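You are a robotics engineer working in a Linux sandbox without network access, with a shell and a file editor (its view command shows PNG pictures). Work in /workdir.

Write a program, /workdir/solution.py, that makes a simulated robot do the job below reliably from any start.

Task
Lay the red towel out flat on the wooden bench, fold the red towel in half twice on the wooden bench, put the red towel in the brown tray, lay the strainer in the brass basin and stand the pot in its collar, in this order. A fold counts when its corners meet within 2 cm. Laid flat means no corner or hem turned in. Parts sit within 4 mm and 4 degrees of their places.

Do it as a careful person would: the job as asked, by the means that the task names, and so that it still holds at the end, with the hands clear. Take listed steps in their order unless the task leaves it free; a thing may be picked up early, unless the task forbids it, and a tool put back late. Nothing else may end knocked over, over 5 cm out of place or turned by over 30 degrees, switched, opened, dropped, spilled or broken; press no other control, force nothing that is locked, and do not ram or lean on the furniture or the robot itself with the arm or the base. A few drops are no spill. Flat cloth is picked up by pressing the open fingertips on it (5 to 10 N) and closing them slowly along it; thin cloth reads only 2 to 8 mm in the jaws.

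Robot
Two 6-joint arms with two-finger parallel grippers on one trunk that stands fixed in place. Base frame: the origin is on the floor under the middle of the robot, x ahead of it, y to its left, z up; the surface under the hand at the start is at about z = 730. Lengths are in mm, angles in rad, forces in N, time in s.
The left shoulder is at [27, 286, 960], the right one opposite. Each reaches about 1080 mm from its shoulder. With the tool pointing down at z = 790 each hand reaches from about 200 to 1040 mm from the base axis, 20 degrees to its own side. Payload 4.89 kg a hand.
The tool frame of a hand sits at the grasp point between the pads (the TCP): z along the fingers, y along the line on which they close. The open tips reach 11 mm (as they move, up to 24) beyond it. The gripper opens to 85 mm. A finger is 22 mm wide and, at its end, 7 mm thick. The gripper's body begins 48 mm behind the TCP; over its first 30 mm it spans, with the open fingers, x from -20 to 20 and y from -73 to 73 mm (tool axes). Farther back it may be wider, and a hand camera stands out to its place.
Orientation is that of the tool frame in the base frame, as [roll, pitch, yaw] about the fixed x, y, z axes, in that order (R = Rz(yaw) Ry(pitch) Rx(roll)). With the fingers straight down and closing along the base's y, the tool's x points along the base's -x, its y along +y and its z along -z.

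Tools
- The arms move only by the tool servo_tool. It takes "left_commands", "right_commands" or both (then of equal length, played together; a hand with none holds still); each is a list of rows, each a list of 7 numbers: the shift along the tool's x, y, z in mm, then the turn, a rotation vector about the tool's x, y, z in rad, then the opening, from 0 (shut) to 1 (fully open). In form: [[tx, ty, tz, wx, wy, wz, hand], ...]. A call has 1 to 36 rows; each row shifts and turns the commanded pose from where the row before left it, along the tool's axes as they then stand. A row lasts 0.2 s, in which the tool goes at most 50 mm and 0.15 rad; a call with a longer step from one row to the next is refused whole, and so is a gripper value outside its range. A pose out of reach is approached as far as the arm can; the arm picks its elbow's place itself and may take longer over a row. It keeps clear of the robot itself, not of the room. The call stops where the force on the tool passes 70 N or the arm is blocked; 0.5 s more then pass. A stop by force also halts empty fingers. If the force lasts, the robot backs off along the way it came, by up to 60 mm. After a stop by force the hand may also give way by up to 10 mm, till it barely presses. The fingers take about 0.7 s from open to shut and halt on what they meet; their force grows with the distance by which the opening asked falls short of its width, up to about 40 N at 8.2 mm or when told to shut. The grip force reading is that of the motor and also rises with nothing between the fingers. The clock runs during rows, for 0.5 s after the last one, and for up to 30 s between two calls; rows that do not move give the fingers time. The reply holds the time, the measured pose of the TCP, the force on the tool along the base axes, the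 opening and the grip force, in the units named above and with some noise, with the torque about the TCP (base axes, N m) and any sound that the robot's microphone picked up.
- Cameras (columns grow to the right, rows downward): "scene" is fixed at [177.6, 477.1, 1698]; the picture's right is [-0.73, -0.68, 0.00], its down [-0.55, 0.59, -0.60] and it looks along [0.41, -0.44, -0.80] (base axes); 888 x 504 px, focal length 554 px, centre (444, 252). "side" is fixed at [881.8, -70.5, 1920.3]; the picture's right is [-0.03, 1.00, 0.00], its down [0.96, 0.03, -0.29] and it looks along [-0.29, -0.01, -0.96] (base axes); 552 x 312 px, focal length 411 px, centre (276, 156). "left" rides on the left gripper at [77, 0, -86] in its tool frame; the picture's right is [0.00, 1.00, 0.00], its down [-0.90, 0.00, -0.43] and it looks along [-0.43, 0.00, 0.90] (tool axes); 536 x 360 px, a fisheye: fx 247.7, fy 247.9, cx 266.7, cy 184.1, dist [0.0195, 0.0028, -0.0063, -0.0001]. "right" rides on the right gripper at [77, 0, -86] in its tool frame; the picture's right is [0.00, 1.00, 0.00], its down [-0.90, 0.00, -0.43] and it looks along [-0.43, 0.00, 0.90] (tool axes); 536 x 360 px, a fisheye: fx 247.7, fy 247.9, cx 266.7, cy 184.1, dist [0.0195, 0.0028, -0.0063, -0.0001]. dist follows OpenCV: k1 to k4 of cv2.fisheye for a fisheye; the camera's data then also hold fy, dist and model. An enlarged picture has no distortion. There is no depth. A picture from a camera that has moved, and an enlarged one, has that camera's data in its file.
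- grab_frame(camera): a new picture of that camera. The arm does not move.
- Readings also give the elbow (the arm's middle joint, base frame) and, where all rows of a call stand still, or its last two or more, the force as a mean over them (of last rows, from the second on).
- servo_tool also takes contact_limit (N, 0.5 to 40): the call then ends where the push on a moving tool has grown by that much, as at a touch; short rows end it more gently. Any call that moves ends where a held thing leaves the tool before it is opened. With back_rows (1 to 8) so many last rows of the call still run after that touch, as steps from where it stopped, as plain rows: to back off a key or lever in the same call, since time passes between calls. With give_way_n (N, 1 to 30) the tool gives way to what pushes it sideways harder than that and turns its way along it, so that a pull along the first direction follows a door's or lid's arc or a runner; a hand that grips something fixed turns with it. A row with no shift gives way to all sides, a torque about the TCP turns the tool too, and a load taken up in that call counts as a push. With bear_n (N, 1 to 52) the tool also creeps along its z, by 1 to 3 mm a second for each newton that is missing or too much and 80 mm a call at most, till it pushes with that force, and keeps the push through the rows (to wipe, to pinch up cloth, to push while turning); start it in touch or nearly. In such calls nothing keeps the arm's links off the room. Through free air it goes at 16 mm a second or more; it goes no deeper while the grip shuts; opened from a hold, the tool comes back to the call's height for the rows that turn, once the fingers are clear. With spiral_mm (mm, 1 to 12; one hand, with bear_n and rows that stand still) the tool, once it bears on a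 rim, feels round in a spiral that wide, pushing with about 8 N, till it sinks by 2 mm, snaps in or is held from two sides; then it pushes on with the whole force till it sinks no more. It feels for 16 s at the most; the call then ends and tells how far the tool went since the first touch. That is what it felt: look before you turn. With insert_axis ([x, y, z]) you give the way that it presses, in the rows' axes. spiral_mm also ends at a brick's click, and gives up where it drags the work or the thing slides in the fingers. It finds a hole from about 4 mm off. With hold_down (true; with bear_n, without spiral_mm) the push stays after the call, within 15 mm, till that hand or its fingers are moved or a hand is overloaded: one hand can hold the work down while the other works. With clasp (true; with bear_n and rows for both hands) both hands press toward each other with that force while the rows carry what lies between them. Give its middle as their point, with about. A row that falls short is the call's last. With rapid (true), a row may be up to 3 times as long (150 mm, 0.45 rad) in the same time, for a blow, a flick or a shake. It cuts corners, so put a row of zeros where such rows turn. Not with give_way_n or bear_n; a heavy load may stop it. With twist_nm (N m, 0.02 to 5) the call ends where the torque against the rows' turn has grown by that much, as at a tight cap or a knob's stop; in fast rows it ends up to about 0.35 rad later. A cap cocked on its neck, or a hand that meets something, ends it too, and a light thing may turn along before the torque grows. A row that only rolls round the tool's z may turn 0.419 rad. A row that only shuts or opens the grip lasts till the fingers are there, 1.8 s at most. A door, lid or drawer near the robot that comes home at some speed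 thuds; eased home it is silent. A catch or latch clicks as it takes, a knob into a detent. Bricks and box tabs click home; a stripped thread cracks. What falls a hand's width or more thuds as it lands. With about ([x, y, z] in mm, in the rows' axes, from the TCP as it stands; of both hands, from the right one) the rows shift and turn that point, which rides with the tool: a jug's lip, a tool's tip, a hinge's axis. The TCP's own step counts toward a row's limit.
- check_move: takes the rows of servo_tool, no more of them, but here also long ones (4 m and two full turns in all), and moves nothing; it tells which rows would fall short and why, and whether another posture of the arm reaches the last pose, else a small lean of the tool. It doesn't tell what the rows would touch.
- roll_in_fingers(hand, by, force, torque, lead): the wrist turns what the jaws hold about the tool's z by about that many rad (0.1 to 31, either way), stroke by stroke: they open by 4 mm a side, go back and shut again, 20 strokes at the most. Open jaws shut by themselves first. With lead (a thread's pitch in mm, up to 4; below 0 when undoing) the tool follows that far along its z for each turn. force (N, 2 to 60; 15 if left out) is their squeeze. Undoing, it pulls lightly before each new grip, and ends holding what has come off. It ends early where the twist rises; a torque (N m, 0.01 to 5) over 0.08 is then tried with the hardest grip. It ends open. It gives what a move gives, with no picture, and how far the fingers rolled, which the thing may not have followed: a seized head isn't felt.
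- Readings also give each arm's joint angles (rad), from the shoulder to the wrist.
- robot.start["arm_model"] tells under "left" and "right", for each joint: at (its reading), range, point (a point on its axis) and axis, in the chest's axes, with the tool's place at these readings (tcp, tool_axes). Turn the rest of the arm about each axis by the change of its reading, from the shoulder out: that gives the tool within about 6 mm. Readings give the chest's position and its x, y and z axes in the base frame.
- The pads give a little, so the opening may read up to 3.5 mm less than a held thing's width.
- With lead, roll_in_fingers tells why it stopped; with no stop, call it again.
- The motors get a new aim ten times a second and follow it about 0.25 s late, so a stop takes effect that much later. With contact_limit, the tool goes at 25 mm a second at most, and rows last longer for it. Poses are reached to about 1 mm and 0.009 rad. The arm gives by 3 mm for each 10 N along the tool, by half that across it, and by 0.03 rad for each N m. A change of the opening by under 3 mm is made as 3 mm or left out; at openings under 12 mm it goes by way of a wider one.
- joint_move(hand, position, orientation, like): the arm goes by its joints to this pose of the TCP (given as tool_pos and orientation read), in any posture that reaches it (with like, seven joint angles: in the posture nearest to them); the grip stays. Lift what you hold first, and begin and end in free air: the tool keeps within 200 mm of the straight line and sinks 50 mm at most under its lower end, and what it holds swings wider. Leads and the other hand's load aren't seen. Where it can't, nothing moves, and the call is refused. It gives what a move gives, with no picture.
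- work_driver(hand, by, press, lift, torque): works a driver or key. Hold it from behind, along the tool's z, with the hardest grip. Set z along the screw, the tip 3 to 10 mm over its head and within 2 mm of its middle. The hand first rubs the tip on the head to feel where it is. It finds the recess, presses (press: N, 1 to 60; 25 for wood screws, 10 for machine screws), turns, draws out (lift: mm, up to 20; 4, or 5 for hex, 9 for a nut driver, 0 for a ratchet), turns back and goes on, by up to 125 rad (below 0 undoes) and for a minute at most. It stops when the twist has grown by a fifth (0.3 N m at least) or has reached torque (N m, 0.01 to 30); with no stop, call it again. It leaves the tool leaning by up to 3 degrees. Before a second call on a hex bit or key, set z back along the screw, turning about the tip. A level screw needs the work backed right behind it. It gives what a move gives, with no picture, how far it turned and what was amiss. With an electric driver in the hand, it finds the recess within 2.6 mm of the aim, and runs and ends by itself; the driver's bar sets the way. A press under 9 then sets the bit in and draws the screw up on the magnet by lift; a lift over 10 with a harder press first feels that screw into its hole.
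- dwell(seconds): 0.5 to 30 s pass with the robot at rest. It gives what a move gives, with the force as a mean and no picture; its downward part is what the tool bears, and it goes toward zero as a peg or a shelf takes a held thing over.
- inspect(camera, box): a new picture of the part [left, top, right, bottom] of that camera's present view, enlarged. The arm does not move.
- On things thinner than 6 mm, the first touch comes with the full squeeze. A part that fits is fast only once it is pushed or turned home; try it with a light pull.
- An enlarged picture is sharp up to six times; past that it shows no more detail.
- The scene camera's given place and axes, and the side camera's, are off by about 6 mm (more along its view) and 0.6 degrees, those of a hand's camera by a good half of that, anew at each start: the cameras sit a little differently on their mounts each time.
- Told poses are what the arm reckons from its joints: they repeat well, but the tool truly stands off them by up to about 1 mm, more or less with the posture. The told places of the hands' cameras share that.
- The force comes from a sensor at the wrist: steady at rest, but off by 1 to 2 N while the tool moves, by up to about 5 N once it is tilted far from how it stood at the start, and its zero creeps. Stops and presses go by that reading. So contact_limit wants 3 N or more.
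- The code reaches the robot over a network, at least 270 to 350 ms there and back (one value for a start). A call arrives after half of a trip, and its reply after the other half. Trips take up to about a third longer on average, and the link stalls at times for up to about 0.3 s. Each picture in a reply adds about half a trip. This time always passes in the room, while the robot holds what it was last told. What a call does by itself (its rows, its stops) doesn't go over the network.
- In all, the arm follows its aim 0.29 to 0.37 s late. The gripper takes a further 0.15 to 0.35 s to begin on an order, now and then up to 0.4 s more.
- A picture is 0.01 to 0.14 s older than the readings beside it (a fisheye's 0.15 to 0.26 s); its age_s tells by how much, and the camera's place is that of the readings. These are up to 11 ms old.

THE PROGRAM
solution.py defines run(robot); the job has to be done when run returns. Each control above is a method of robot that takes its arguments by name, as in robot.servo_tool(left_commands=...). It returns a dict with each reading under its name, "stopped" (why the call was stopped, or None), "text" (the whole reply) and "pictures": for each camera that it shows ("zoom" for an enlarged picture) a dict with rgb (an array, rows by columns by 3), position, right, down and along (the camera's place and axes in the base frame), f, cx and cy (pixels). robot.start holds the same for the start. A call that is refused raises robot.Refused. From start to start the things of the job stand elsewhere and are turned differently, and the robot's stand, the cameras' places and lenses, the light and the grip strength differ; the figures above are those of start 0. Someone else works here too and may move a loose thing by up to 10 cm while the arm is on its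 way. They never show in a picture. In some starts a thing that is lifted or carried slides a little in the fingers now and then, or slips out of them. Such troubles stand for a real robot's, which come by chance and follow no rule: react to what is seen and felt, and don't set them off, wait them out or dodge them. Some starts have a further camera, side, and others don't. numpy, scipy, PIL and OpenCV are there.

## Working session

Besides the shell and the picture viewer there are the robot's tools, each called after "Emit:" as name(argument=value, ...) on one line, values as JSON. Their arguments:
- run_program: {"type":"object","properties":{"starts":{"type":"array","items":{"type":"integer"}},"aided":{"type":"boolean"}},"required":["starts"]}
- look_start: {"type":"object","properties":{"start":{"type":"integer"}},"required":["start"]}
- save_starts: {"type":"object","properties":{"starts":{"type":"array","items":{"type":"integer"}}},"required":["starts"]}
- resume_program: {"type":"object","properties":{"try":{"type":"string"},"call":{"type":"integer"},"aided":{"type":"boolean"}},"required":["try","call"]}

Start 0 reads:
time: 0.0
left_tool_pos: [581.9, 152.7, 1004.3]
left_orientation: [3.141, 0.0, -3.142]
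left_wrist_force: [0.0, 0.0, 0.0]
left_ft_torque: [0.0, 0.0, 0.0]
left_finger_gap: 85.1
left_grip_force: 0.1
left_joint angles: [0.243, 0.237, 0.0, 1.663, 1.901, 1.571, 0.243]
left_elbow: [155.0, 389.0, 1373.1]
right_tool_pos: [378.2, -630.9, 1019.8]
right_orientation: [3.142, 0.002, -3.14]
right_wrist_force: [0.0, 0.0, 0.0]
right_ft_torque: [0.0, 0.0, 0.0]
right_finger_gap: 85.1
right_grip_force: 0.0
right_joint angles: [-0.944, -0.286, 0.0, 2.131, 1.845, 1.571, -0.946]
right_elbow: [-5.0, -318.1, 1368.0]
chest position: [0.1, -0.0, 960.1]
chest axes: [[1.0, 0.0, 0.0], [0.0, 1.0, 0.0], [0.0, 0.0, 1.0]]
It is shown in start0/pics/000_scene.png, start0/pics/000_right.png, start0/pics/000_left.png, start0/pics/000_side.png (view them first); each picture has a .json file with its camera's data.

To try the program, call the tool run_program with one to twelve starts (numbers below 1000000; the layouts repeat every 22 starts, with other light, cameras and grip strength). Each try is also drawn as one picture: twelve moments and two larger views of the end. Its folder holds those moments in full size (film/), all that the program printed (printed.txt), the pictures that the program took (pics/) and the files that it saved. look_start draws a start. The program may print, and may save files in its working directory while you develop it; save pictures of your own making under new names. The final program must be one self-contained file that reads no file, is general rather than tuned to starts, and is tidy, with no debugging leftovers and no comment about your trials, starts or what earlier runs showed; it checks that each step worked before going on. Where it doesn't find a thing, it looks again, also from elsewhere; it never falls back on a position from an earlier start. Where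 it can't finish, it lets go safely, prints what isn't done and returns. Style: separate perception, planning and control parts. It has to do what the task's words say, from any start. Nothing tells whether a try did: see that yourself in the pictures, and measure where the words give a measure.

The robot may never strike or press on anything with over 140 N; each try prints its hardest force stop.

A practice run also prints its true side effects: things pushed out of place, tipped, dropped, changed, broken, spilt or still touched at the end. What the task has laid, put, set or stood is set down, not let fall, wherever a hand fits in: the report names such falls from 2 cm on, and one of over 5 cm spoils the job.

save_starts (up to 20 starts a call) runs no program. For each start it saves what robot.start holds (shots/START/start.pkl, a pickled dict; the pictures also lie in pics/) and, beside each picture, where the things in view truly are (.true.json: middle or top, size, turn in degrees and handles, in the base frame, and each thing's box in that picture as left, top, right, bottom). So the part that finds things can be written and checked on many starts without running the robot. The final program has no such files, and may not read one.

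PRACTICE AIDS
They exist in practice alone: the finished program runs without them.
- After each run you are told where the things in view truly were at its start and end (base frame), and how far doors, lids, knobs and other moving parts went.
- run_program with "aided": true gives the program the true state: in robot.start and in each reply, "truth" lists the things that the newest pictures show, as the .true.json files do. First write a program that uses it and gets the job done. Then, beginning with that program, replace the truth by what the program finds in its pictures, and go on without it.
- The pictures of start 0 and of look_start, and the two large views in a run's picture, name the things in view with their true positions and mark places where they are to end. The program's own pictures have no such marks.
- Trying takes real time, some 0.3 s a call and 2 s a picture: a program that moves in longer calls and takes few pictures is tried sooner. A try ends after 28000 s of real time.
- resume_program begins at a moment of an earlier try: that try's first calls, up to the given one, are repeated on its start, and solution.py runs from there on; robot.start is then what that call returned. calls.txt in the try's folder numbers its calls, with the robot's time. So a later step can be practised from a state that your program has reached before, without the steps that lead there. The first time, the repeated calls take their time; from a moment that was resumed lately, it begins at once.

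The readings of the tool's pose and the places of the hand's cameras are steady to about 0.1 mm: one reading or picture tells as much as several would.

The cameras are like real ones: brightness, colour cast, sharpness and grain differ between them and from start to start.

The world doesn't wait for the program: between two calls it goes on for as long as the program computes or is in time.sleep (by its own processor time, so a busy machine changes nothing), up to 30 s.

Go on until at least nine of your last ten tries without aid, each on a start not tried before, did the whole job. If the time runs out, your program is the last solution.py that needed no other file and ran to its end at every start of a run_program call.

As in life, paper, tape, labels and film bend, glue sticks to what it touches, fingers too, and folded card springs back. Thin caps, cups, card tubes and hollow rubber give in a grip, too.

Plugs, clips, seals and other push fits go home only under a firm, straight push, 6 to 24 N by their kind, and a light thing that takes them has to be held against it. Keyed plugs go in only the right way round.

```bash
cd /workdir && ls -laR . | head -50 && for f in start0/pics/*.json; do echo $f; cat $f; echo; done; nproc; free -g; python3 -V; pip list 2>/dev/null
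```

```text
.:
total 16
drwxr-xr-x  4 agent agent 4096 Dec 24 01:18 .
drwxr-xr-x 22 root  root  4096 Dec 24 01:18 ..
drwxr-xr-x  2 agent agent 4096 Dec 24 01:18 pics
drwxr-xr-x  3 agent agent 4096 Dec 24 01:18 start0

./pics:
total 8
drwxr-xr-x 2 agent agent 4096 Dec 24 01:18 .
drwxr-xr-x 4 agent agent 4096 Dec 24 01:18 ..

./start0:
total 12
drwxr-xr-x 3 agent agent 4096 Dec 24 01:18 .
drwxr-xr-x 4 agent agent 4096 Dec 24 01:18 ..
drwxr-xr-x 2 agent agent 4096 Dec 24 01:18 pics

./start0/pics:
total 1412
drwxr-xr-x 2 agent agent   4096 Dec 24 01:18 .
drwxr-xr-x 3 agent agent   4096 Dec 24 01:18 ..
-rw-r--r-- 1 agent agent    271 Jan  1  1970 000_left.json
-rw-r--r-- 1 agent agent 251505 Jan  1  1970 000_left.png
-rw-r--r-- 1 agent agent    272 Jan  1  1970 000_right.json
-rw-r--r-- 1 agent agent 278053 Jan  1  1970 000_right.png
-rw-r--r-- 1 agent agent    197 Jan  1  1970 000_scene.json
-rw-r--r-- 1 agent agent 640711 Jan  1  1970 000_scene.png
-rw-r--r-- 1 agent agent    195 Jan  1  1970 000_side.json
-rw-r--r-- 1 agent agent 244715 Jan  1  1970 000_side.png
start0/pics/000_left.json
{"position": [504.6, 152.2, 1091.0], "right": [0.0004, 1.0, 0.0001], "down": [0.9031, -0.0004, 0.4293], "along": [0.4293, -0.0001, -0.9031], "f": 247.7, "cx": 266.7, "cy": 184.1, "fy": 247.9, "dist": [0.0195, 0.0028, -0.0063, -0.0001], "model": "fisheye", "age_s": 0.213}
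start0/pics/000_right.json
{"position": [301.6, -630.4, 1106.4], "right": [-0.0005, 1.0, -0.0002], "down": [0.9028, 0.0005, 0.4301], "along": [0.4301, 0.0001, -0.9028], "f": 247.7, "cx": 266.7, "cy": 184.1, "fy": 247.9, "dist": [0.0195, 0.0028, -0.0063, -0.0001], "model": "fisheye", "age_s": 0.196}
start0/pics/000_scene.json
{"position": [177.6, 477.1, 1698.0], "right": [-0.7312, -0.6821, 0.0], "down": [-0.5474, 0.5867, -0.5968], "along": [0.4071, -0.4364, -0.8024], "f": 554.4, "cx": 444.0, "cy": 252.0, "age_s": 0.041}
start0/pics/000_side.json
{"position": [881.8, -70.5, 1920.3], "right": [-0.0279, 0.9996, 0.0], "down": [0.9574, 0.0267, -0.2876], "along": [-0.2875, -0.008, -0.9578], "f": 411.1, "cx": 276.0, "cy": 156.0, "age_s": 0.036}
2
               total        used        free      shared  buff/cache   available
Mem:               3           0           3           0           0           3
Swap:              0           0           0
Python 3.13.15
```

View /workdir/start0/pics/000_scene.png

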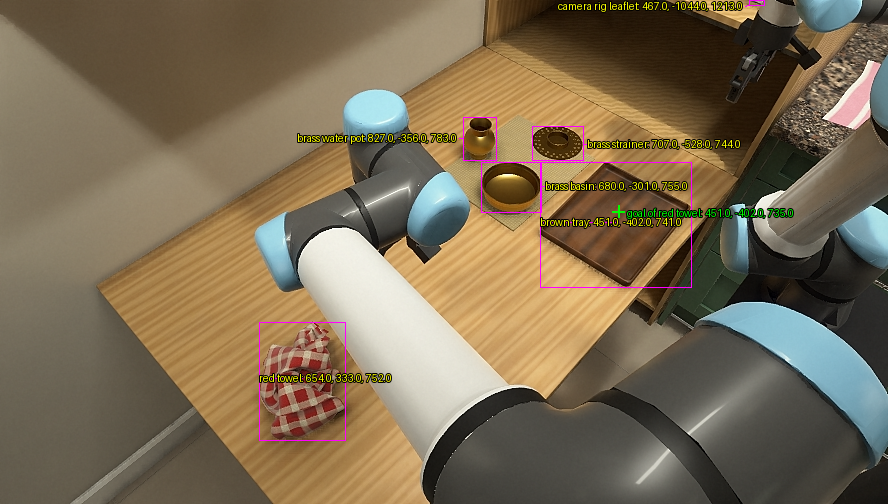

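View /workdir/start0/pics/000_right.png

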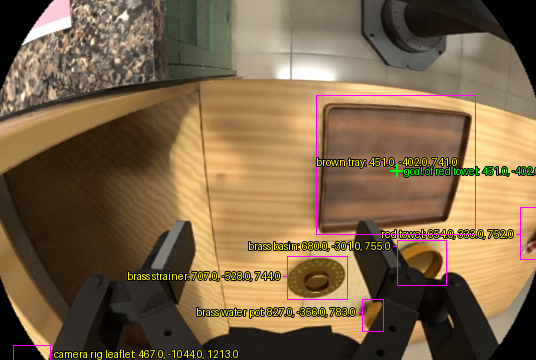

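View /workdir/start0/pics/000_left.png

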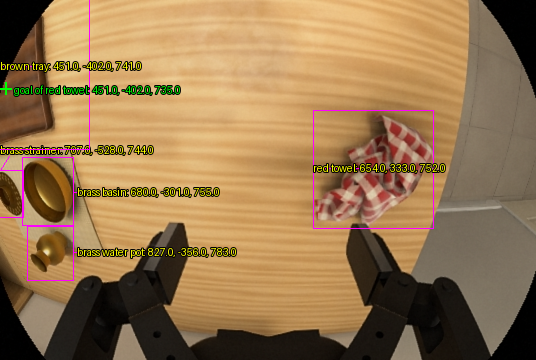

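View /workdir/start0/pics/000_side.png

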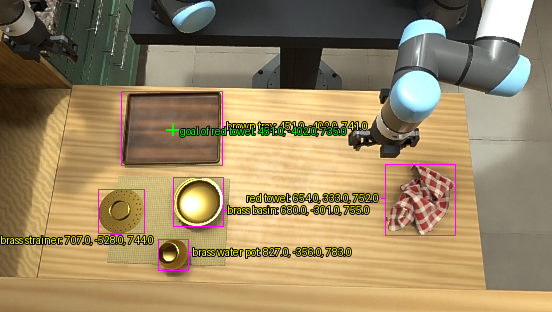

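Emit:
save_starts(starts=[0,1,2,3,4,5,6,7,8,9,10,11,12,13,14,15,16,17,18,19])

```text
shots/0: start.pkl, pics/000_scene.true.json, pics/000_right.true.json, pics/000_left.true.json, pics/000_side.true.json
shots/1: start.pkl, pics/000_scene.true.json, pics/000_right.true.json, pics/000_left.true.json, pics/000_side.true.json
shots/2: start.pkl, pics/000_scene.true.json, pics/000_right.true.json, pics/000_left.true.json, pics/000_side.true.json
shots/3: start.pkl, pics/000_scene.true.json, pics/000_right.true.json, pics/000_left.true.json, pics/000_side.true.json
shots/4: start.pkl, pics/000_scene.true.json, pics/000_right.true.json, pics/000_left.true.json, pics/000_side.true.json
shots/5: start.pkl, pics/000_scene.true.json, pics/000_right.true.json, pics/000_left.true.json, pics/000_side.true.json
shots/6: start.pkl, pics/000_scene.true.json, pics/000_right.true.json, pics/000_left.true.json, pics/000_side.true.json
shots/7: start.pkl, pics/000_scene.true.json, pics/000_right.true.json, pics/000_left.true.json, pics/000_side.true.json
shots/8: start.pkl, pics/000_scene.true.json, pics/000_right.true.json, pics/000_left.true.json, pics/000_side.true.json
shots/9: start.pkl, pics/000_scene.true.json, pics/000_right.true.json, pics/000_left.true.json, pics/000_side.true.json
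shots/10: start.pkl, pics/000_scene.true.json, pics/000_right.true.json, pics/000_left.true.json, pics/000_side.true.json
shots/11: start.pkl, pics/000_scene.true.json, pics/000_right.true.json, pics/000_left.true.json, pics/000_side.true.json
shots/12: start.pkl, pics/000_scene.true.json, pics/000_right.true.json, pics/000_left.true.json, pics/000_side.true.json
shots/13: start.pkl, pics/000_scene.true.json, pics/000_right.true.json, pics/000_left.true.json, pics/000_side.true.json
shots/14: start.pkl, pics/000_scene.true.json, pics/000_right.true.json, pics/000_left.true.json, pics/000_side.true.json
shots/15: start.pkl, pics/000_scene.true.json, pics/000_right.true.json, pics/000_left.true.json, pics/000_side.true.json
shots/16: start.pkl, pics/000_scene.true.json, pics/000_right.true.json, pics/000_left.true.json, pics/000_side.true.json
shots/17: start.pkl, pics/000_scene.true.json, pics/000_right.true.json, pics/000_left.true.json, pics/000_side.true.json
shots/18: start.pkl, pics/000_scene.true.json, pics/000_right.true.json, pics/000_left.true.json, pics/000_side.true.json
shots/19: start.pkl, pics/000_scene.true.json, pics/000_right.true.json, pics/000_left.true.json, pics/000_side.true.json
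```

```bash
cd /workdir && python3 -c "
import numpy, scipy, cv2, PIL
print(numpy.__version__, scipy.__version__, cv2.__version__, PIL.__version__)
import pkgutil
print([m.name for m in pkgutil.iter_modules() if 'site-packages' in str(m.module_finder)])
"; which gcc g++ cc clang; df -h /workdir
```

```text
2.3.5 1.16.1 4.12.0 12.3.0
['OpenGL', 'PIL', 'absl', 'etils', 'fsspec', 'glfw', 'importlib_resources', 'mujoco', 'numpy', 'scipy', 'typing_extensions', 'zipp']
Filesystem      Size  Used Avail Use% Mounted on
/dev/vda        252G  1.4G   80G   2% /which: no gcc in (/usr/local/sbin:/usr/local/bin:/usr/sbin:/usr/bin:/sbin:/bin)
which: no g++ in (/usr/local/sbin:/usr/local/bin:/usr/sbin:/usr/bin:/sbin:/bin)
which: no cc in (/usr/local/sbin:/usr/local/bin:/usr/sbin:/usr/bin:/sbin:/bin)
which: no clang in (/usr/local/sbin:/usr/local/bin:/usr/sbin:/usr/bin:/sbin:/bin)
```

Emit:
save_starts(starts=[20,21,22,23,24,44])

```text
shots/20: start.pkl, pics/000_scene.true.json, pics/000_right.true.json, pics/000_left.true.json, pics/000_side.true.json
shots/21: start.pkl, pics/000_scene.true.json, pics/000_right.true.json, pics/000_left.true.json, pics/000_side.true.json
shots/22: start.pkl, pics/000_scene.true.json, pics/000_right.true.json, pics/000_left.true.json, pics/000_side.true.json
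shots/23: start.pkl, pics/000_scene.true.json, pics/000_right.true.json, pics/000_left.true.json, pics/000_side.true.json
shots/24: start.pkl, pics/000_scene.true.json, pics/000_right.true.json, pics/000_left.true.json, pics/000_side.true.json
shots/44: start.pkl, pics/000_scene.true.json, pics/000_right.true.json, pics/000_left.true.json, pics/000_side.true.json
```

```bash
cd /workdir && ls shots/0 shots/0/pics; cat shots/0/pics/000_scene.true.json; echo; python3 -c "
import pickle
s=pickle.load(open('shots/0/start.pkl','rb'))
for k,v in s.items():
    if k=='pictures':
        for c,p in v.items(): print(c,{a:(b if a!='rgb' else b.shape) for a,b in p.items()})
    else: print(k,':',v)
"
```

```text
shots/0:
pics
start.pkl

shots/0/pics:
000_left.json
000_left.png
000_left.true.json
000_right.json
000_right.png
000_right.true.json
000_scene.json
000_scene.png
000_scene.true.json
000_side.json
000_side.png
000_side.true.json
{"time_s": 0.0, "things": [{"name": "red towel", "centre": [654.0, 333.0, 752.0], "corners": [[553.0, 317.0, 754.0], [745.0, 241.0, 733.0], [745.0, 355.0, 737.0], [605.0, 432.0, 740.0]], "top_z": 793.0, "own_corners": [[706.0, 233.0, 731.0], [629.0, 354.0, 731.0], [566.0, 313.0, 731.0], [742.0, 354.0, 731.0]], "lies_open": 0.2, "box": [259, 322, 345, 440]}, {"name": "wooden bench", "top": [728.0, -120.0, 730.0], "size": [1220.0, 820.0], "yaw": 90.0}, {"name": "towel tray", "top": [451.0, -402.0, 735.0], "size": [280.0, 220.0], "yaw": -88.0}, {"name": "brass basin", "centre": [680.0, -301.0, 755.0], "size": [139.0, 139.0, 40.0], "yaw": -90.0, "tilt": 0, "foot_top_z": [735.0, 775.0], "box": [481, 162, 541, 212]}, {"name": "brass strainer", "centre": [707.0, -528.0, 744.0], "size": [130.0, 130.0, 18.0], "yaw": 36.0, "tilt": 0, "foot_top_z": [735.0, 753.0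], "box": [532, 126, 583, 160]}, {"name": "brass water pot", "centre": [827.0, -356.0, 783.0], "size": [80.0, 80.0, 96.0], "yaw": 158.0, "tilt": 0, "foot_top_z": [735.0, 831.0], "box": [463, 117, 496, 160]}, {"name": "brown tray", "centre": [451.0, -402.0, 741.0], "size": [290.0, 230.0, 22.0], "yaw": -88.0, "tilt": 0, "foot_top_z": [730.0, 752.0], "box": [540, 162, 691, 287]}, {"name": "camera rig leaflet", "centre": [467.0, -1044.0, 1213.0], "size": [420.0, 193.0, 265.0], "yaw": -90.0, "tilt": 0, "foot_top_z": [1080.0, 1345.0], "box": [749, 0, 764, 5]}]}
stopped : None
text : time: 0.0
left_tool_pos: [581.9, 152.7, 1004.3]
left_orientation: [3.141, 0.0, -3.142]
left_wrist_force: [0.0, 0.0, 0.0]
left_ft_torque: [0.0, 0.0, 0.0]
left_finger_gap: 85.1
left_grip_force: 0.1
left_joint angles: [0.243, 0.237, 0.0, 1.663, 1.901, 1.571, 0.243]
left_elbow: [155.0, 389.0, 1373.1]
right_tool_pos: [378.2, -630.9, 1019.8]
right_orientation: [3.142, 0.002, -3.14]
right_wrist_force: [0.0, 0.0, 0.0]
right_ft_torque: [0.0, 0.0, 0.0]
right_finger_gap: 85.1
right_grip_force: 0.0
right_joint angles: [-0.944, -0.286, 0.0, 2.131, 1.845, 1.571, -0.946]
right_elbow: [-5.0, -318.1, 1368.0]
chest position: [0.1, -0.0, 960.1]
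chest axes: [[1.0, 0.0, 0.0], [0.0, 1.0, 0.0], [0.0, 0.0, 1.0]]
time : 0.0
left_tool_pos : [581.9, 152.7, 1004.3]
left_orientation : [3.141, 0.0, -3.142]
left_wrist_force : [0.0, 0.0, 0.0]
left_ft_torque : [0.0, 0.0, 0.0]
left_finger_gap : 85.1
left_grip_force : 0.1
left_joint angles : [0.243, 0.237, 0.0, 1.663, 1.901, 1.571, 0.243]
left_elbow : [155.0, 389.0, 1373.1]
right_tool_pos : [378.2, -630.9, 1019.8]
right_orientation : [3.142, 0.002, -3.14]
right_wrist_force : [0.0, 0.0, 0.0]
right_ft_torque : [0.0, 0.0, 0.0]
right_finger_gap : 85.1
right_grip_force : 0.0
right_joint angles : [-0.944, -0.286, 0.0, 2.131, 1.845, 1.571, -0.946]
right_elbow : [-5.0, -318.1, 1368.0]
chest position : [0.1, -0.0, 960.1]
chest axes : [[1.0, 0.0, 0.0], [0.0, 1.0, 0.0], [0.0, 0.0, 1.0]]
scene {'position': array([ 177.6,  477.1, 1698. ]), 'right': array([-0.7312, -0.6821,  0.    ]), 'down': array([-0.5474,  0.5867, -0.5968]), 'along': array([ 0.4071, -0.4364, -0.8024]), 'f': 554.4, 'cx': 444.0, 'cy': 252.0, 'age_s': 0.041, 'rgb': (504, 888, 3)}
right {'position': array([ 301.6, -630.4, 1106.4]), 'right': array([-5.e-04,  1.e+00, -2.e-04]), 'down': array([9.028e-01, 5.000e-04, 4.301e-01]), 'along': array([ 4.301e-01,  1.000e-04, -9.028e-01]), 'f': 247.7, 'cx': 266.7, 'cy': 184.1, 'fy': 247.9, 'dist': array([ 0.0195,  0.0028, -0.0063, -0.0001]), 'model': 'fisheye', 'age_s': 0.196, 'rgb': (360, 536, 3)}
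left {'position': array([ 504.6,  152.2, 1091. ]), 'right': array([4.e-04, 1.e+00, 1.e-04]), 'down': array([ 9.031e-01, -4.000e-04,  4.293e-01]), 'along': array([ 4.293e-01, -1.000e-04, -9.031e-01]), 'f': 247.7, 'cx': 266.7, 'cy': 184.1, 'fy': 247.9, 'dist': array([ 0.0195,  0.0028, -0.0063, -0.0001]), 'model': 'fisheye', 'age_s': 0.213, 'rgb': (360, 536, 3)}
side {'position': array([ 881.8,  -70.5, 1920.3]), 'right': array([-0.0279,  0.9996,  0.    ]), 'down': array([ 0.9574,  0.0267, -0.2876]), 'along': array([-0.2875, -0.008 , -0.9578]), 'f': 411.1, 'cx': 276.0, 'cy': 156.0, 'age_s': 0.036, 'rgb': (312, 552, 3)}
arm_model : {'left': {'at': [0.24278, 0.23684, 0.0, 1.66295, 1.90014, 1.57027, 0.24295], 'range': [[-2.96706, 2.96706], [-1.65806, 1.95477], [0.0, 0.0], [0.03491, 2.86234], [-1.15192, 4.76475], [-2.96706, 2.96706], [-3.05433, 3.05433]], 'point': [[60.0, 420.0, 0.0], [26.8, 286.0, 0.0], [26.8, 286.0, 0.0], [155.1, 389.2, 413.1], [515.2, 300.0, 286.4], [484.7, 176.8, 286.4], [581.8, 152.7, 186.5]], 'axis': [[0.0, 0.0, -1.0], [0.2404, 0.9707, 0.0], [0.0, 0.0, 0.0], [0.2404, 0.9707, 0.0], [-0.2404, -0.9707, 0.0], [0.9707, -0.2404, 0.0002], [-0.0001, 0.0005, 1.0]], 'slides': [False, False, False, False, False, False, False], 'tcp': [581.8, 152.6, 44.4], 'tool_axes': [[-1.0, -0.0001, -0.0001], [-0.0001, 1.0, -0.0005], [0.0001, -0.0005, -1.0]]}, 'right': {'at': [-0.94475, -0.28676, 0.0, 2.13087, 1.84499, 1.56992, -0.94614], 'range': [[-2.96706, 2.96706], [-1.65806, 1.95477], [0.0, 0.0], [0.03491, 2.86234], [-1.15192, 4.76475], [-2.96706, 2.96706], [-3.05433, 3.05433]], 'point': [[60.0, -420.0, 0.0], [171.8, -339.1, 0.0], [171.8, -339.1, 0.0], [-4.8, -318.5, 407.6], [216.4, -624.3, 301.8], [319.3, -549.9, 301.8], [378.0, -631.0, 201.9]], 'axis': [[0.0, 0.0, 1.0], [0.8104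, 0.5859, 0.0], [0.0, 0.0, 0.0], [0.8104, 0.5859, 0.0], [-0.8104, -0.5859, 0.0], [-0.5859, 0.8104, -0.0009], [0.0012, -0.0002, -1.0]], 'slides': [False, False, False, False, False, False, False], 'tcp': [378.2, -631.0, 59.9], 'tool_axes': [[-1.0, -0.0013, -0.0012], [-0.0013, 1.0, -0.0002], [0.0012, -0.0002, -1.0]]}}
```

```bash
cd /workdir && mkdir -p dev && cat > dev/summ.py <<'E'
import pickle,json,glob,numpy as np
from PIL import Image
ims=[];ims2=[]
for n in list(range(25))+[44]:
    s=pickle.load(open(f'shots/{n}/start.pkl','rb'))
    T={}
    for f in glob.glob(f'shots/{n}/pics/*.true.json'):
        for t in json.load(open(f))['things']: T[t['name']]=t
    print(n,list(s['pictures']),s['left_tool_pos'],s['right_tool_pos'],s['chest position'], s['pictures']['scene']['position'],s['pictures']['scene']['f'])
    for k,t in T.items():
        print('    ',k,t.get('centre',t.get('top')),t.get('size'),t.get('yaw'),t.get('lies_open',''),t.get('top_z',t.get('foot_top_z','')))
    ims.append(s['pictures']['scene']['rgb']); 
    ims2.append(s['pictures']['side']['rgb'] if 'side' in s['pictures'] else np.zeros((312,552,3),np.uint8))
import cv2
def mont(ims,nc,w):
    ims=[cv2.resize(i,(w,int(w*ims[0].shape[0]/ims[0].shape[1])),interpolation=cv2.INTER_AREA) for i in ims]
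    while len(ims)%nc: ims.append(ims[0]*0)
    return np.vstack([np.hstack(ims[i:i+nc]) for i in range(0,len(ims),nc)])
Image.fromarray(mont(ims[:12],3,640)).save('dev/m1.png')
Image.fromarray(mont(ims2[:24],4,480)).save('dev/m2.png')
E
python3 dev/summ.py
```

```text
0 ['scene', 'right', 'left', 'side'] [581.9, 152.7, 1004.3] [378.2, -630.9, 1019.8] [0.1, -0.0, 960.1] [ 177.6  477.1 1698. ] 554.4
     red towel [654.0, 333.0, 752.0] None None 0.2 793.0
     wooden bench [728.0, -120.0, 730.0] [1220.0, 820.0] 90.0  
     towel tray [451.0, -402.0, 735.0] [280.0, 220.0] -88.0  
     brass basin [680.0, -301.0, 755.0] [139.0, 139.0, 40.0] -90.0  [735.0, 775.0]
     brass strainer [707.0, -528.0, 744.0] [130.0, 130.0, 18.0] 36.0  [735.0, 753.0]
     brass water pot [827.0, -356.0, 783.0] [80.0, 80.0, 96.0] 158.0  [735.0, 831.0]
     brown tray [451.0, -402.0, 741.0] [290.0, 230.0, 22.0] -88.0  [730.0, 752.0]
     camera rig leaflet [467.0, -1044.0, 1213.0] [420.0, 193.0, 265.0] -90.0  [1080.0, 1345.0]
1 ['scene', 'right', 'left', 'side'] [546.8, 123.5, 984.1] [517.9, -431.4, 1087.1] [0.1, -0.1, 960.1] [ 692.4  546.2 1689.6] 495.5
     red towel [614.0, 176.0, 750.0] None None 0.21 787.0
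     wooden bench [728.0, -270.0, 730.0] [1220.0, 820.0] 90.0  
     towel tray [455.0, -458.0, 735.0] [280.0, 220.0] -96.0  
     brass basin [698.0, -500.0, 755.0] [139.0, 139.0, 40.0] -78.0  [735.0, 775.0]
     brass strainer [824.0, -709.0, 744.0] [130.0, 130.0, 18.0] -58.0  [735.0, 753.0]
     brass water pot [838.0, -556.0, 783.0] [80.0, 80.0, 96.0] -78.0  [735.0, 831.0]
     brown tray [455.0, -458.0, 741.0] [290.0, 230.0, 22.0] -96.0  [730.0, 752.0]
2 ['scene', 'right', 'left', 'side'] [607.4, 106.0, 1036.4] [321.2, -707.0, 1010.6] [0.1, 0.1, 960.0] [ 885.1  584.8 1493.4] 556.2
     red towel [581.0, 140.0, 752.0] None None 0.2 797.0
     wooden bench [678.0, -270.0, 730.0] [1220.0, 820.0] 90.0  
     towel tray [416.0, -580.0, 735.0] [280.0, 220.0] -85.0  
     brass basin [656.0, -464.0, 755.0] [139.0, 139.0, 40.0] -90.0  [735.0, 775.0]
     brass strainer [655.0, -636.0, 744.0] [130.0, 130.0, 18.0] -90.0  [735.0, 753.0]
     brass water pot [812.0, -636.0, 783.0] [80.0, 80.0, 96.0] -158.0  [735.0, 831.0]
     brown tray [416.0, -580.0, 741.0] [290.0, 230.0, 22.0] -85.0  [730.0, 752.0]
3 ['scene', 'right', 'left', 'side'] [555.4, 77.8, 1066.2] [341.6, -701.6, 1014.3] [0.1, 0.0, 960.1] [  -33.2 -1048.2  2337.5] 692.4
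     red towel [548.0, 148.0, 754.0] None None 0.2 803.0
     wooden bench [678.0, -270.0, 730.0] [1220.0, 820.0] 90.0  
     towel tray [410.0, -521.0, 735.0] [280.0, 220.0] -92.0  
     brass basin [643.0, -453.0, 755.0] [139.0, 139.0, 40.0] -80.0  [735.0, 775.0]
     brass strainer [672.0, -623.0, 744.0] [130.0, 130.0, 18.0] -80.0  [735.0, 753.0]
     brass water pot [804.0, -517.0, 783.0] [80.0, 80.0, 96.0] -36.0  [735.0, 831.0]
     brown tray [410.0, -521.0, 741.0] [290.0, 230.0, 22.0] -92.0  [730.0, 752.0]
4 ['scene', 'right', 'left', 'side'] [506.9, 313.0, 1089.2] [686.8, -211.4, 1012.2] [-0.0, 0.0, 960.1] [  69.8  715.  1421.6] 692.4
     red towel [759.0, 406.0, 752.0] None None 0.21 795.0
     wooden bench [828.0, -20.0, 730.0] [1220.0, 820.0] 90.0  
     towel tray [549.0, -268.0, 735.0] [280.0, 220.0] -92.0  
     brass basin [783.0, -236.0, 755.0] [139.0, 139.0, 40.0] -86.0  [735.0, 775.0]
     brass strainer [791.0, -408.0, 744.0] [130.0, 130.0, 18.0] -86.0  [735.0, 753.0]
     brass water pot [932.0, -419.0, 783.0] [80.0, 80.0, 96.0] -165.0  [735.0, 831.0]
     brown tray [549.0, -268.0, 741.0] [290.0, 230.0, 22.0] -92.0  [730.0, 752.0]
     reed mat [836.0, -317.0, 732.0] [330.0, 250.0, 5.0] -86.0  [730.0, 735.0]
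5 ['scene', 'right', 'left', 'side'] [585.9, 176.5, 1055.2] [649.2, -371.6, 1038.3] [-0.1, -0.2, 959.9] [  32.1 -869.3 1498.5] 692.4
     red towel [515.0, 289.0, 749.0] None None 0.22 794.0
     wooden bench [628.0, -170.0, 730.0] [1220.0, 820.0] 90.0  
     towel tray [355.0, -435.0, 735.0] [280.0, 220.0] -87.0  
     brass basin [586.0, -349.0, 755.0] [139.0, 139.0, 40.0] -90.0  [735.0, 775.0]
     brass strainer [646.0, -577.0, 744.0] [130.0, 130.0, 18.0] 117.0  [735.0, 753.0]
     brass water pot [743.0, -405.0, 783.0] [80.0, 80.0, 96.0] 146.0  [735.0, 831.0]
     reed mat [634.0, -433.0, 732.0] [330.0, 250.0, 5.0] -90.0  [730.0, 735.0]
     brown tray [355.0, -435.0, 741.0] [290.0, 230.0, 22.0] -87.0  [730.0, 752.0]
6 ['scene', 'right', 'left', 'side'] [551.1, 100.9, 1006.0] [368.9, -703.6, 1028.5] [-0.2, -0.0, 960.0] [ 719.8 -911.5 1594.4] 413.7
     red towel [550.0, 152.0, 754.0] None None 0.21 801.0
     wooden bench [678.0, -270.0, 730.0] [1220.0, 820.0] 90.0  
     towel tray [420.0, -506.0, 735.0] [280.0, 220.0] -89.0  
     brass basin [657.0, -364.0, 755.0] [139.0, 139.0, 40.0] 4.0  [735.0, 775.0]
     brass strainer [648.0, -606.0, 744.0] [130.0, 130.0, 18.0] -87.0  [735.0, 753.0]
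     brass water pot [810.0, -588.0, 783.0] [80.0, 80.0, 96.0] -93.0  [735.0, 831.0]
     brown tray [420.0, -506.0, 741.0] [290.0, 230.0, 22.0] -89.0  [730.0, 752.0]
7 ['scene', 'right', 'left', 'side'] [472.9, -35.0, 1002.1] [479.2, -543.6, 1020.6] [0.0, -0.0, 959.9] [ 713.2  466.8 1601.5] 545.7
     red towel [537.0, 93.0, 750.0] None None 0.23 796.0
     wooden bench [628.0, -370.0, 730.0] [1220.0, 820.0] 90.0  
     towel tray [343.0, -623.0, 735.0] [280.0, 220.0] -91.0  
     brass basin [590.0, -547.0, 755.0] [139.0, 139.0, 40.0] -86.0  [735.0, 775.0]
     brass strainer [601.0, -719.0, 744.0] [130.0, 130.0, 18.0] -86.0  [735.0, 753.0]
     brass water pot [723.0, -694.0, 783.0] [80.0, 80.0, 96.0] -177.0  [735.0, 831.0]
     brown tray [343.0, -623.0, 741.0] [290.0, 230.0, 22.0] -91.0  [730.0, 752.0]
     reed mat [645.0, -627.0, 732.0] [330.0, 250.0, 5.0] -86.0  [730.0, 735.0]
8 ['scene', 'right', 'left', 'side'] [589.7, 121.0, 1065.6] [570.3, -498.0, 1009.9] [-0.1, 0.2, 959.9] [ 773.9  434.2 1708.6] 548.1
     red towel [627.0, 179.0, 750.0] None None 0.22 790.0
     wooden bench [678.0, -270.0, 730.0] [1220.0, 820.0] 90.0  
     towel tray [401.0, -517.0, 735.0] [280.0, 220.0] -91.0  
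     brass basin [622.0, -408.0, 755.0] [139.0, 139.0, 40.0] -179.0  [735.0, 775.0]
     brass strainer [714.0, -660.0, 744.0] [130.0, 130.0, 18.0] -8.0  [735.0, 753.0]
     brass water pot [821.0, -514.0, 781.0] [80.0, 80.0, 96.0] 123.0  [725.0, 837.0]
     reed mat [678.0, -535.0, 732.0] [330.0, 250.0, 5.0] -90.0  [730.0, 735.0]
     brown tray [401.0, -517.0, 741.0] [290.0, 230.0, 22.0] -91.0  [730.0, 752.0]
9 ['scene', 'right', 'left', 'side'] [643.1, 70.2, 990.6] [339.9, -694.8, 1033.9] [-0.0, -0.3, 960.0] [ 382.7 -878.7 1639. ] 480.7
     red towel [589.0, 153.0, 752.0] None None 0.2 797.0
     wooden bench [728.0, -270.0, 730.0] [1220.0, 820.0] 90.0  
     towel tray [451.0, -518.0, 735.0] [280.0, 220.0] -92.0  
     brass basin [705.0, -394.0, 755.0] [139.0, 139.0, 40.0] -30.0  [735.0, 775.0]
     brass strainer [690.0, -613.0, 744.0] [130.0, 130.0, 18.0] -91.0  [735.0, 753.0]
     brass water pot [826.0, -633.0, 783.0] [80.0, 80.0, 96.0] -2.0  [735.0, 831.0]
     brown tray [451.0, -518.0, 741.0] [290.0, 230.0, 22.0] -92.0  [730.0, 752.0]
10 ['scene', 'right', 'left', 'side'] [523.8, 199.0, 1073.8] [511.6, -353.1, 1072.9] [0.1, 0.1, 960.1] [ 620.  -740.7 1757.9] 390.6
     red towel [560.0, 224.0, 750.0] None None 0.23 792.0
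     wooden bench [678.0, -170.0, 730.0] [1220.0, 820.0] 90.0  
     towel tray [404.0, -455.0, 735.0] [280.0, 220.0] -88.0  
     brass basin [641.0, -263.0, 754.0] [139.0, 139.0, 40.0] -62.0  [726.0, 783.0]
     brass strainer [698.0, -571.0, 744.0] [130.0, 130.0, 18.0] 106.0  [735.0, 753.0]
     brass water pot [798.0, -407.0, 783.0] [80.0, 80.0, 96.0] 74.0  [735.0, 831.0]
     brown tray [404.0, -455.0, 741.0] [290.0, 230.0, 22.0] -88.0  [730.0, 752.0]
     reed mat [678.0, -435.0, 732.0] [330.0, 250.0, 5.0] -90.0  [730.0, 735.0]
11 ['scene', 'right', 'left', 'side'] [557.6, 48.3, 1050.1] [340.1, -741.3, 1001.8] [0.0, -0.2, 959.8] [ 906.6  468.4 1585.7] 559.1
     red towel [530.0, 144.0, 754.0] None None 0.19 800.0
     wooden bench [678.0, -320.0, 730.0] [1220.0, 820.0] 90.0  
     towel tray [418.0, -618.0, 735.0] [280.0, 220.0] -90.0  
     brass basin [637.0, -505.0, 755.0] [139.0, 139.0, 40.0] -93.0  [735.0, 775.0]
     brass strainer [643.0, -744.0, 744.0] [130.0, 130.0, 18.0] 63.0  [735.0, 754.0]
     brass water pot [758.0, -595.0, 783.0] [80.0, 80.0, 96.0] -93.0  [735.0, 831.0]
     brown tray [418.0, -618.0, 741.0] [290.0, 230.0, 22.0] -90.0  [730.0, 752.0]
12 ['scene', 'right', 'left', 'side'] [559.3, 36.0, 1020.4] [331.6, -728.9, 985.3] [0.0, 0.0, 960.2] [ 692.3  416.  1739.7] 459.4
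     red towel [595.0, 97.0, 753.0] None None 0.23 801.0
     wooden bench [728.0, -320.0, 730.0] [1220.0, 820.0] 90.0  
     towel tray [456.0, -517.0, 735.0] [280.0, 220.0] -93.0  
     brass basin [679.0, -539.0, 755.0] [139.0, 139.0, 40.0] -89.0  [735.0, 775.0]
     brass strainer [680.0, -711.0, 744.0] [130.0, 130.0, 18.0] -89.0  [735.0, 753.0]
     brass water pot [834.0, -720.0, 783.0] [80.0, 80.0, 96.0] 57.0  [735.0, 831.0]
     brown tray [456.0, -517.0, 741.0] [290.0, 230.0, 22.0] -93.0  [730.0, 752.0]
13 ['scene', 'right', 'left', 'side'] [560.4, -18.1, 1005.5] [416.0, -858.5, 989.4] [-0.1, 0.0, 960.0] [-499.9 -859.4 1666.6] 692.4
     red towel [591.0, 122.0, 752.0] None None 0.2 799.0
     wooden bench [678.0, -320.0, 730.0] [1220.0, 820.0] 90.0  
     towel tray [399.0, -509.0, 735.0] [280.0, 220.0] -89.0  
     brass basin [655.0, -453.0, 755.0] [139.0, 139.0, 40.0] -140.0  [735.0, 775.0]
     brass strainer [634.0, -756.0, 744.0] [130.0, 130.0, 18.0] 177.0  [730.0, 758.0]
     brass water pot [774.0, -618.0, 783.0] [80.0, 80.0, 96.0] 0.0  [735.0, 831.0]
     camera rig leaflet [417.0, -1244.0, 1213.0] [420.0, 193.0, 265.0] -90.0  [1080.0, 1345.0]
     brown tray [399.0, -509.0, 741.0] [290.0, 230.0, 22.0] -89.0  [730.0, 752.0]
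14 ['scene', 'right', 'left', 'side'] [473.1, -39.1, 1008.5] [318.0, -734.2, 986.1] [-0.0, -0.1, 960.1] [ 882.7  479.6 1538. ] 585.8
     red towel [494.0, 95.0, 750.0] None None 0.23 796.0
     wooden bench [628.0, -320.0, 730.0] [1220.0, 820.0] 90.0  
     towel tray [362.0, -573.0, 735.0] [280.0, 220.0] -93.0  
     brass basin [592.0, -478.0, 755.0] [139.0, 139.0, 40.0] -89.0  [735.0, 775.0]
     brass strainer [586.0, -686.0, 744.0] [130.0, 130.0, 18.0] 93.0  [735.0, 753.0]
     brass water pot [744.0, -608.0, 783.0] [80.0, 80.0, 96.0] 32.0  [735.0, 831.0]
     brown tray [362.0, -573.0, 741.0] [290.0, 230.0, 22.0] -93.0  [730.0, 752.0]
     reed mat [642.0, -561.0, 732.0] [330.0, 250.0, 5.0] -89.0  [730.0, 735.0]
15 ['scene', 'right', 'left', 'side'] [557.3, 55.9, 1023.4] [642.0, -479.9, 1052.2] [0.0, 0.1, 960.1] [ 943.8  558.1 1476.7] 644.2
     red towel [558.0, 185.0, 751.0] None None 0.21 793.0
     wooden bench [678.0, -270.0, 730.0] [1220.0, 820.0] 90.0  
     towel tray [399.0, -504.0, 735.0] [280.0, 220.0] -87.0  
     brass basin [629.0, -437.0, 755.0] [139.0, 139.0, 40.0] -90.0  [735.0, 775.0]
     brass strainer [658.0, -650.0, 744.0] [130.0, 130.0, 18.0] -84.0  [735.0, 753.0]
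     brass water pot [813.0, -542.0, 782.0] [80.0, 80.0, 96.0] -27.0  [723.0, 841.0]
     reed mat [678.0, -521.0, 732.0] [330.0, 250.0, 5.0] -90.0  [730.0, 735.0]
     brown tray [399.0, -504.0, 741.0] [290.0, 230.0, 22.0] -87.0  [730.0, 752.0]
16 ['scene', 'right', 'left', 'side'] [649.6, 132.5, 1001.2] [635.5, -390.2, 1091.3] [-0.1, 0.1, 959.9] [-390.9 -663.1 1660.2] 692.4
     red towel [547.0, 225.0, 752.0] None None 0.21 800.0
     wooden bench [678.0, -170.0, 730.0] [1220.0, 820.0] 90.0  
     towel tray [419.0, -445.0, 735.0] [280.0, 220.0] -88.0  
     brass basin [645.0, -373.0, 755.0] [139.0, 139.0, 40.0] 0.0  [735.0, 775.0]
     brass strainer [640.0, -529.0, 744.0] [130.0, 130.0, 18.0] -92.0  [735.0, 753.0]
     brass water pot [827.0, -474.0, 782.0] [80.0, 80.0, 96.0] 23.0  [723.0, 841.0]
     reed mat [693.0, -443.0, 732.0] [330.0, 250.0, 5.0] -92.0  [730.0, 735.0]
     brown tray [419.0, -445.0, 741.0] [290.0, 230.0, 22.0] -88.0  [730.0, 752.0]
17 ['scene', 'right', 'left', 'side'] [557.4, 60.0, 1027.8] [555.4, -477.3, 1075.5] [-0.0, 0.0, 959.9] [ 995.1  561.9 1470.6] 605.3
     red towel [575.0, 161.0, 752.0] None None 0.21 795.0
     wooden bench [728.0, -270.0, 730.0] [1220.0, 820.0] 90.0  
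     towel tray [453.0, -531.0, 735.0] [280.0, 220.0] -88.0  
     brass basin [701.0, -401.0, 755.0] [139.0, 139.0, 40.0] -178.0  [735.0, 775.0]
     brass strainer [707.0, -705.0, 744.0] [130.0, 130.0, 18.0] 91.0  [730.0, 758.0]
     brass water pot [872.0, -617.0, 781.0] [80.0, 80.0, 96.0] 106.0  [725.0, 838.0]
     brown tray [453.0, -531.0, 741.0] [290.0, 230.0, 22.0] -88.0  [730.0, 752.0]
     reed mat [733.0, -535.0, 732.0] [330.0, 250.0, 5.0] -89.0  [730.0, 735.0]
18 ['scene', 'right', 'left', 'side'] [560.4, -0.3, 1078.3] [536.4, -592.6, 1004.6] [0.1, -0.2, 960.0] [ 711.8  670.8 1486.5] 564.3
     red towel [496.0, 198.0, 754.0] None None 0.22 799.0
     wooden bench [628.0, -270.0, 730.0] [1220.0, 820.0] 90.0  
     towel tray [374.0, -524.0, 735.0] [280.0, 220.0] -92.0  
     brass basin [606.0, -479.0, 755.0] [139.0, 139.0, 40.0] -90.0  [735.0, 775.0]
     brass strainer [604.0, -651.0, 744.0] [130.0, 130.0, 18.0] -90.0  [735.0, 753.0]
     brass water pot [742.0, -665.0, 783.0] [80.0, 80.0, 96.0] -44.0  [735.0, 831.0]
     reed mat [654.0, -563.0, 732.0] [330.0, 250.0, 5.0] -90.0  [730.0, 735.0]
     brown tray [374.0, -524.0, 741.0] [290.0, 230.0, 22.0] -92.0  [730.0, 752.0]
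19 ['scene', 'right', 'left', 'side'] [560.0, 30.0, 1076.7] [162.0, -778.6, 1003.4] [0.0, -0.0, 960.1] [ 648.4 -880.6 1773.5] 398.9
     red towel [622.0, 61.0, 751.0] None None 0.21 792.0
     wooden bench [678.0, -370.0, 730.0] [1220.0, 820.0] 90.0  
     towel tray [391.0, -663.0, 735.0] [280.0, 220.0] -91.0  
     brass basin [657.0, -512.0, 755.0] [139.0, 139.0, 40.0] 160.0  [735.0, 775.0]
     brass strainer [628.0, -723.0, 744.0] [130.0, 130.0, 18.0] -90.0  [735.0, 753.0]
     brass water pot [787.0, -681.0, 783.0] [80.0, 80.0, 96.0] 135.0  [735.0, 831.0]
     brown tray [391.0, -663.0, 741.0] [290.0, 230.0, 22.0] -91.0  [730.0, 752.0]
20 ['scene', 'right', 'left', 'side'] [645.9, 37.4, 1013.4] [611.5, -520.5, 1066.5] [0.0, 0.1, 960.2] [  67.2 -881.2 1557.4] 692.4
     red towel [521.0, 123.0, 751.0] None None 0.21 794.0
     wooden bench [628.0, -320.0, 730.0] [1220.0, 820.0] 90.0  
     towel tray [371.0, -543.0, 735.0] [280.0, 220.0] -87.0  
     brass basin [591.0, -486.0, 755.0] [139.0, 139.0, 40.0] -89.0  [735.0, 775.0]
     brass strainer [617.0, -677.0, 744.0] [130.0, 130.0, 18.0] 72.0  [735.0, 753.0]
     brass water pot [779.0, -635.0, 782.0] [80.0, 80.0, 96.0] 47.0  [722.0, 841.0]
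     reed mat [641.0, -568.0, 732.0] [330.0, 250.0, 5.0] -89.0  [730.0, 735.0]
     brown tray [371.0, -543.0, 741.0] [290.0, 230.0, 22.0] -87.0  [730.0, 752.0]
21 ['scene', 'right', 'left', 'side'] [550.8, 105.7, 1055.1] [351.8, -681.9, 984.6] [-0.1, -0.1, 960.0] [ 866.1  479.7 1690.5] 479.2
     red towel [590.0, 205.0, 751.0] None None 0.21 792.0
     wooden bench [728.0, -220.0, 730.0] [1220.0, 820.0] 90.0  
     towel tray [448.0, -450.0, 735.0] [280.0, 220.0] -87.0  
     brass basin [704.0, -419.0, 755.0] [139.0, 139.0, 40.0] -90.0  [735.0, 775.0]
     brass strainer [717.0, -655.0, 744.0] [130.0, 130.0, 18.0] 80.0  [735.0, 754.0]
     brass water pot [860.0, -576.0, 783.0] [80.0, 80.0, 96.0] 98.0  [735.0, 831.0]
     brown tray [448.0, -450.0, 741.0] [290.0, 230.0, 22.0] -87.0  [730.0, 752.0]
22 ['scene', 'right', 'left', 'side'] [559.6, 227.1, 1002.1] [661.5, -272.9, 1048.9] [0.1, -0.0, 959.9] [ 246.4 -727.8 1664.4] 488.3
     red towel [654.0, 333.0, 752.0] None None 0.2 793.0
     wooden bench [728.0, -120.0, 730.0] [1220.0, 820.0] 90.0  
     towel tray [451.0, -402.0, 735.0] [280.0, 220.0] -88.0  
     brass basin [680.0, -301.0, 755.0] [139.0, 139.0, 40.0] -90.0  [735.0, 775.0]
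     brass strainer [707.0, -528.0, 744.0] [130.0, 130.0, 18.0] 36.0  [735.0, 753.0]
     brass water pot [827.0, -356.0, 783.0] [80.0, 80.0, 96.0] 158.0  [735.0, 831.0]
     reed mat [728.0, -385.0, 732.0] [330.0, 250.0, 5.0] -90.0  [730.0, 735.0]
     brown tray [451.0, -402.0, 741.0] [290.0, 230.0, 22.0] -88.0  [730.0, 752.0]
23 ['scene', 'right', 'left', 'side'] [556.2, 64.6, 1079.0] [366.9, -709.2, 1047.6] [0.0, 0.0, 960.1] [ 328.7 -841.1 1802.8] 554.3
     red towel [614.0, 176.0, 750.0] None None 0.21 787.0
     wooden bench [728.0, -270.0, 730.0] [1220.0, 820.0] 90.0  
     towel tray [455.0, -458.0, 735.0] [280.0, 220.0] -96.0  
     brass basin [698.0, -500.0, 755.0] [139.0, 139.0, 40.0] -78.0  [735.0, 775.0]
     brass strainer [824.0, -709.0, 744.0] [130.0, 130.0, 18.0] -58.0  [735.0, 753.0]
     brass water pot [838.0, -556.0, 783.0] [80.0, 80.0, 96.0] -78.0  [735.0, 831.0]
     brown tray [455.0, -458.0, 741.0] [290.0, 230.0, 22.0] -96.0  [730.0, 752.0]
24 ['scene', 'right', 'left', 'side'] [557.3, 59.4, 1071.1] [550.5, -533.3, 1059.1] [0.1, -0.2, 959.9] [-119.9 -732.8 1474.7] 684.9
     red towel [581.0, 140.0, 752.0] None None 0.2 797.0
     wooden bench [678.0, -270.0, 730.0] [1220.0, 820.0] 90.0  
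     towel tray [416.0, -580.0, 735.0] [280.0, 220.0] -85.0  
     brass basin [656.0, -464.0, 755.0] [139.0, 139.0, 40.0] -90.0  [735.0, 775.0]
     brass strainer [655.0, -636.0, 744.0] [130.0, 130.0, 18.0] -90.0  [735.0, 753.0]
     brass water pot [812.0, -636.0, 783.0] [80.0, 80.0, 96.0] -158.0  [735.0, 831.0]
     brown tray [416.0, -580.0, 741.0] [290.0, 230.0, 22.0] -85.0  [730.0, 752.0]
     reed mat [705.0, -548.0, 732.0] [330.0, 250.0, 5.0] -90.0  [730.0, 735.0]
44 ['scene', 'right', 'left', 'side'] [699.9, 319.8, 1027.2] [605.1, -348.2, 1000.9] [-0.1, -0.0, 960.0] [ 995.7  696.3 1504.3] 616.9
     red towel [654.0, 334.0, 752.0] None None 0.2 793.0
     wooden bench [728.0, -120.0, 730.0] [1220.0, 820.0] 90.0  
     towel tray [451.0, -402.0, 735.0] [280.0, 220.0] -88.0  
     brass basin [680.0, -301.0, 755.0] [139.0, 139.0, 40.0] -90.0  [735.0, 775.0]
     brass strainer [707.0, -528.0, 744.0] [130.0, 130.0, 18.0] 36.0  [735.0, 753.0]
     brass water pot [827.0, -356.0, 783.0] [80.0, 80.0, 96.0] 158.0  [735.0, 831.0]
     reed mat [728.0, -385.0, 732.0] [330.0, 250.0, 5.0] -90.0  [730.0, 735.0]
     brown tray [451.0, -402.0, 741.0] [290.0, 230.0, 22.0] -88.0  [730.0, 752.0]
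```

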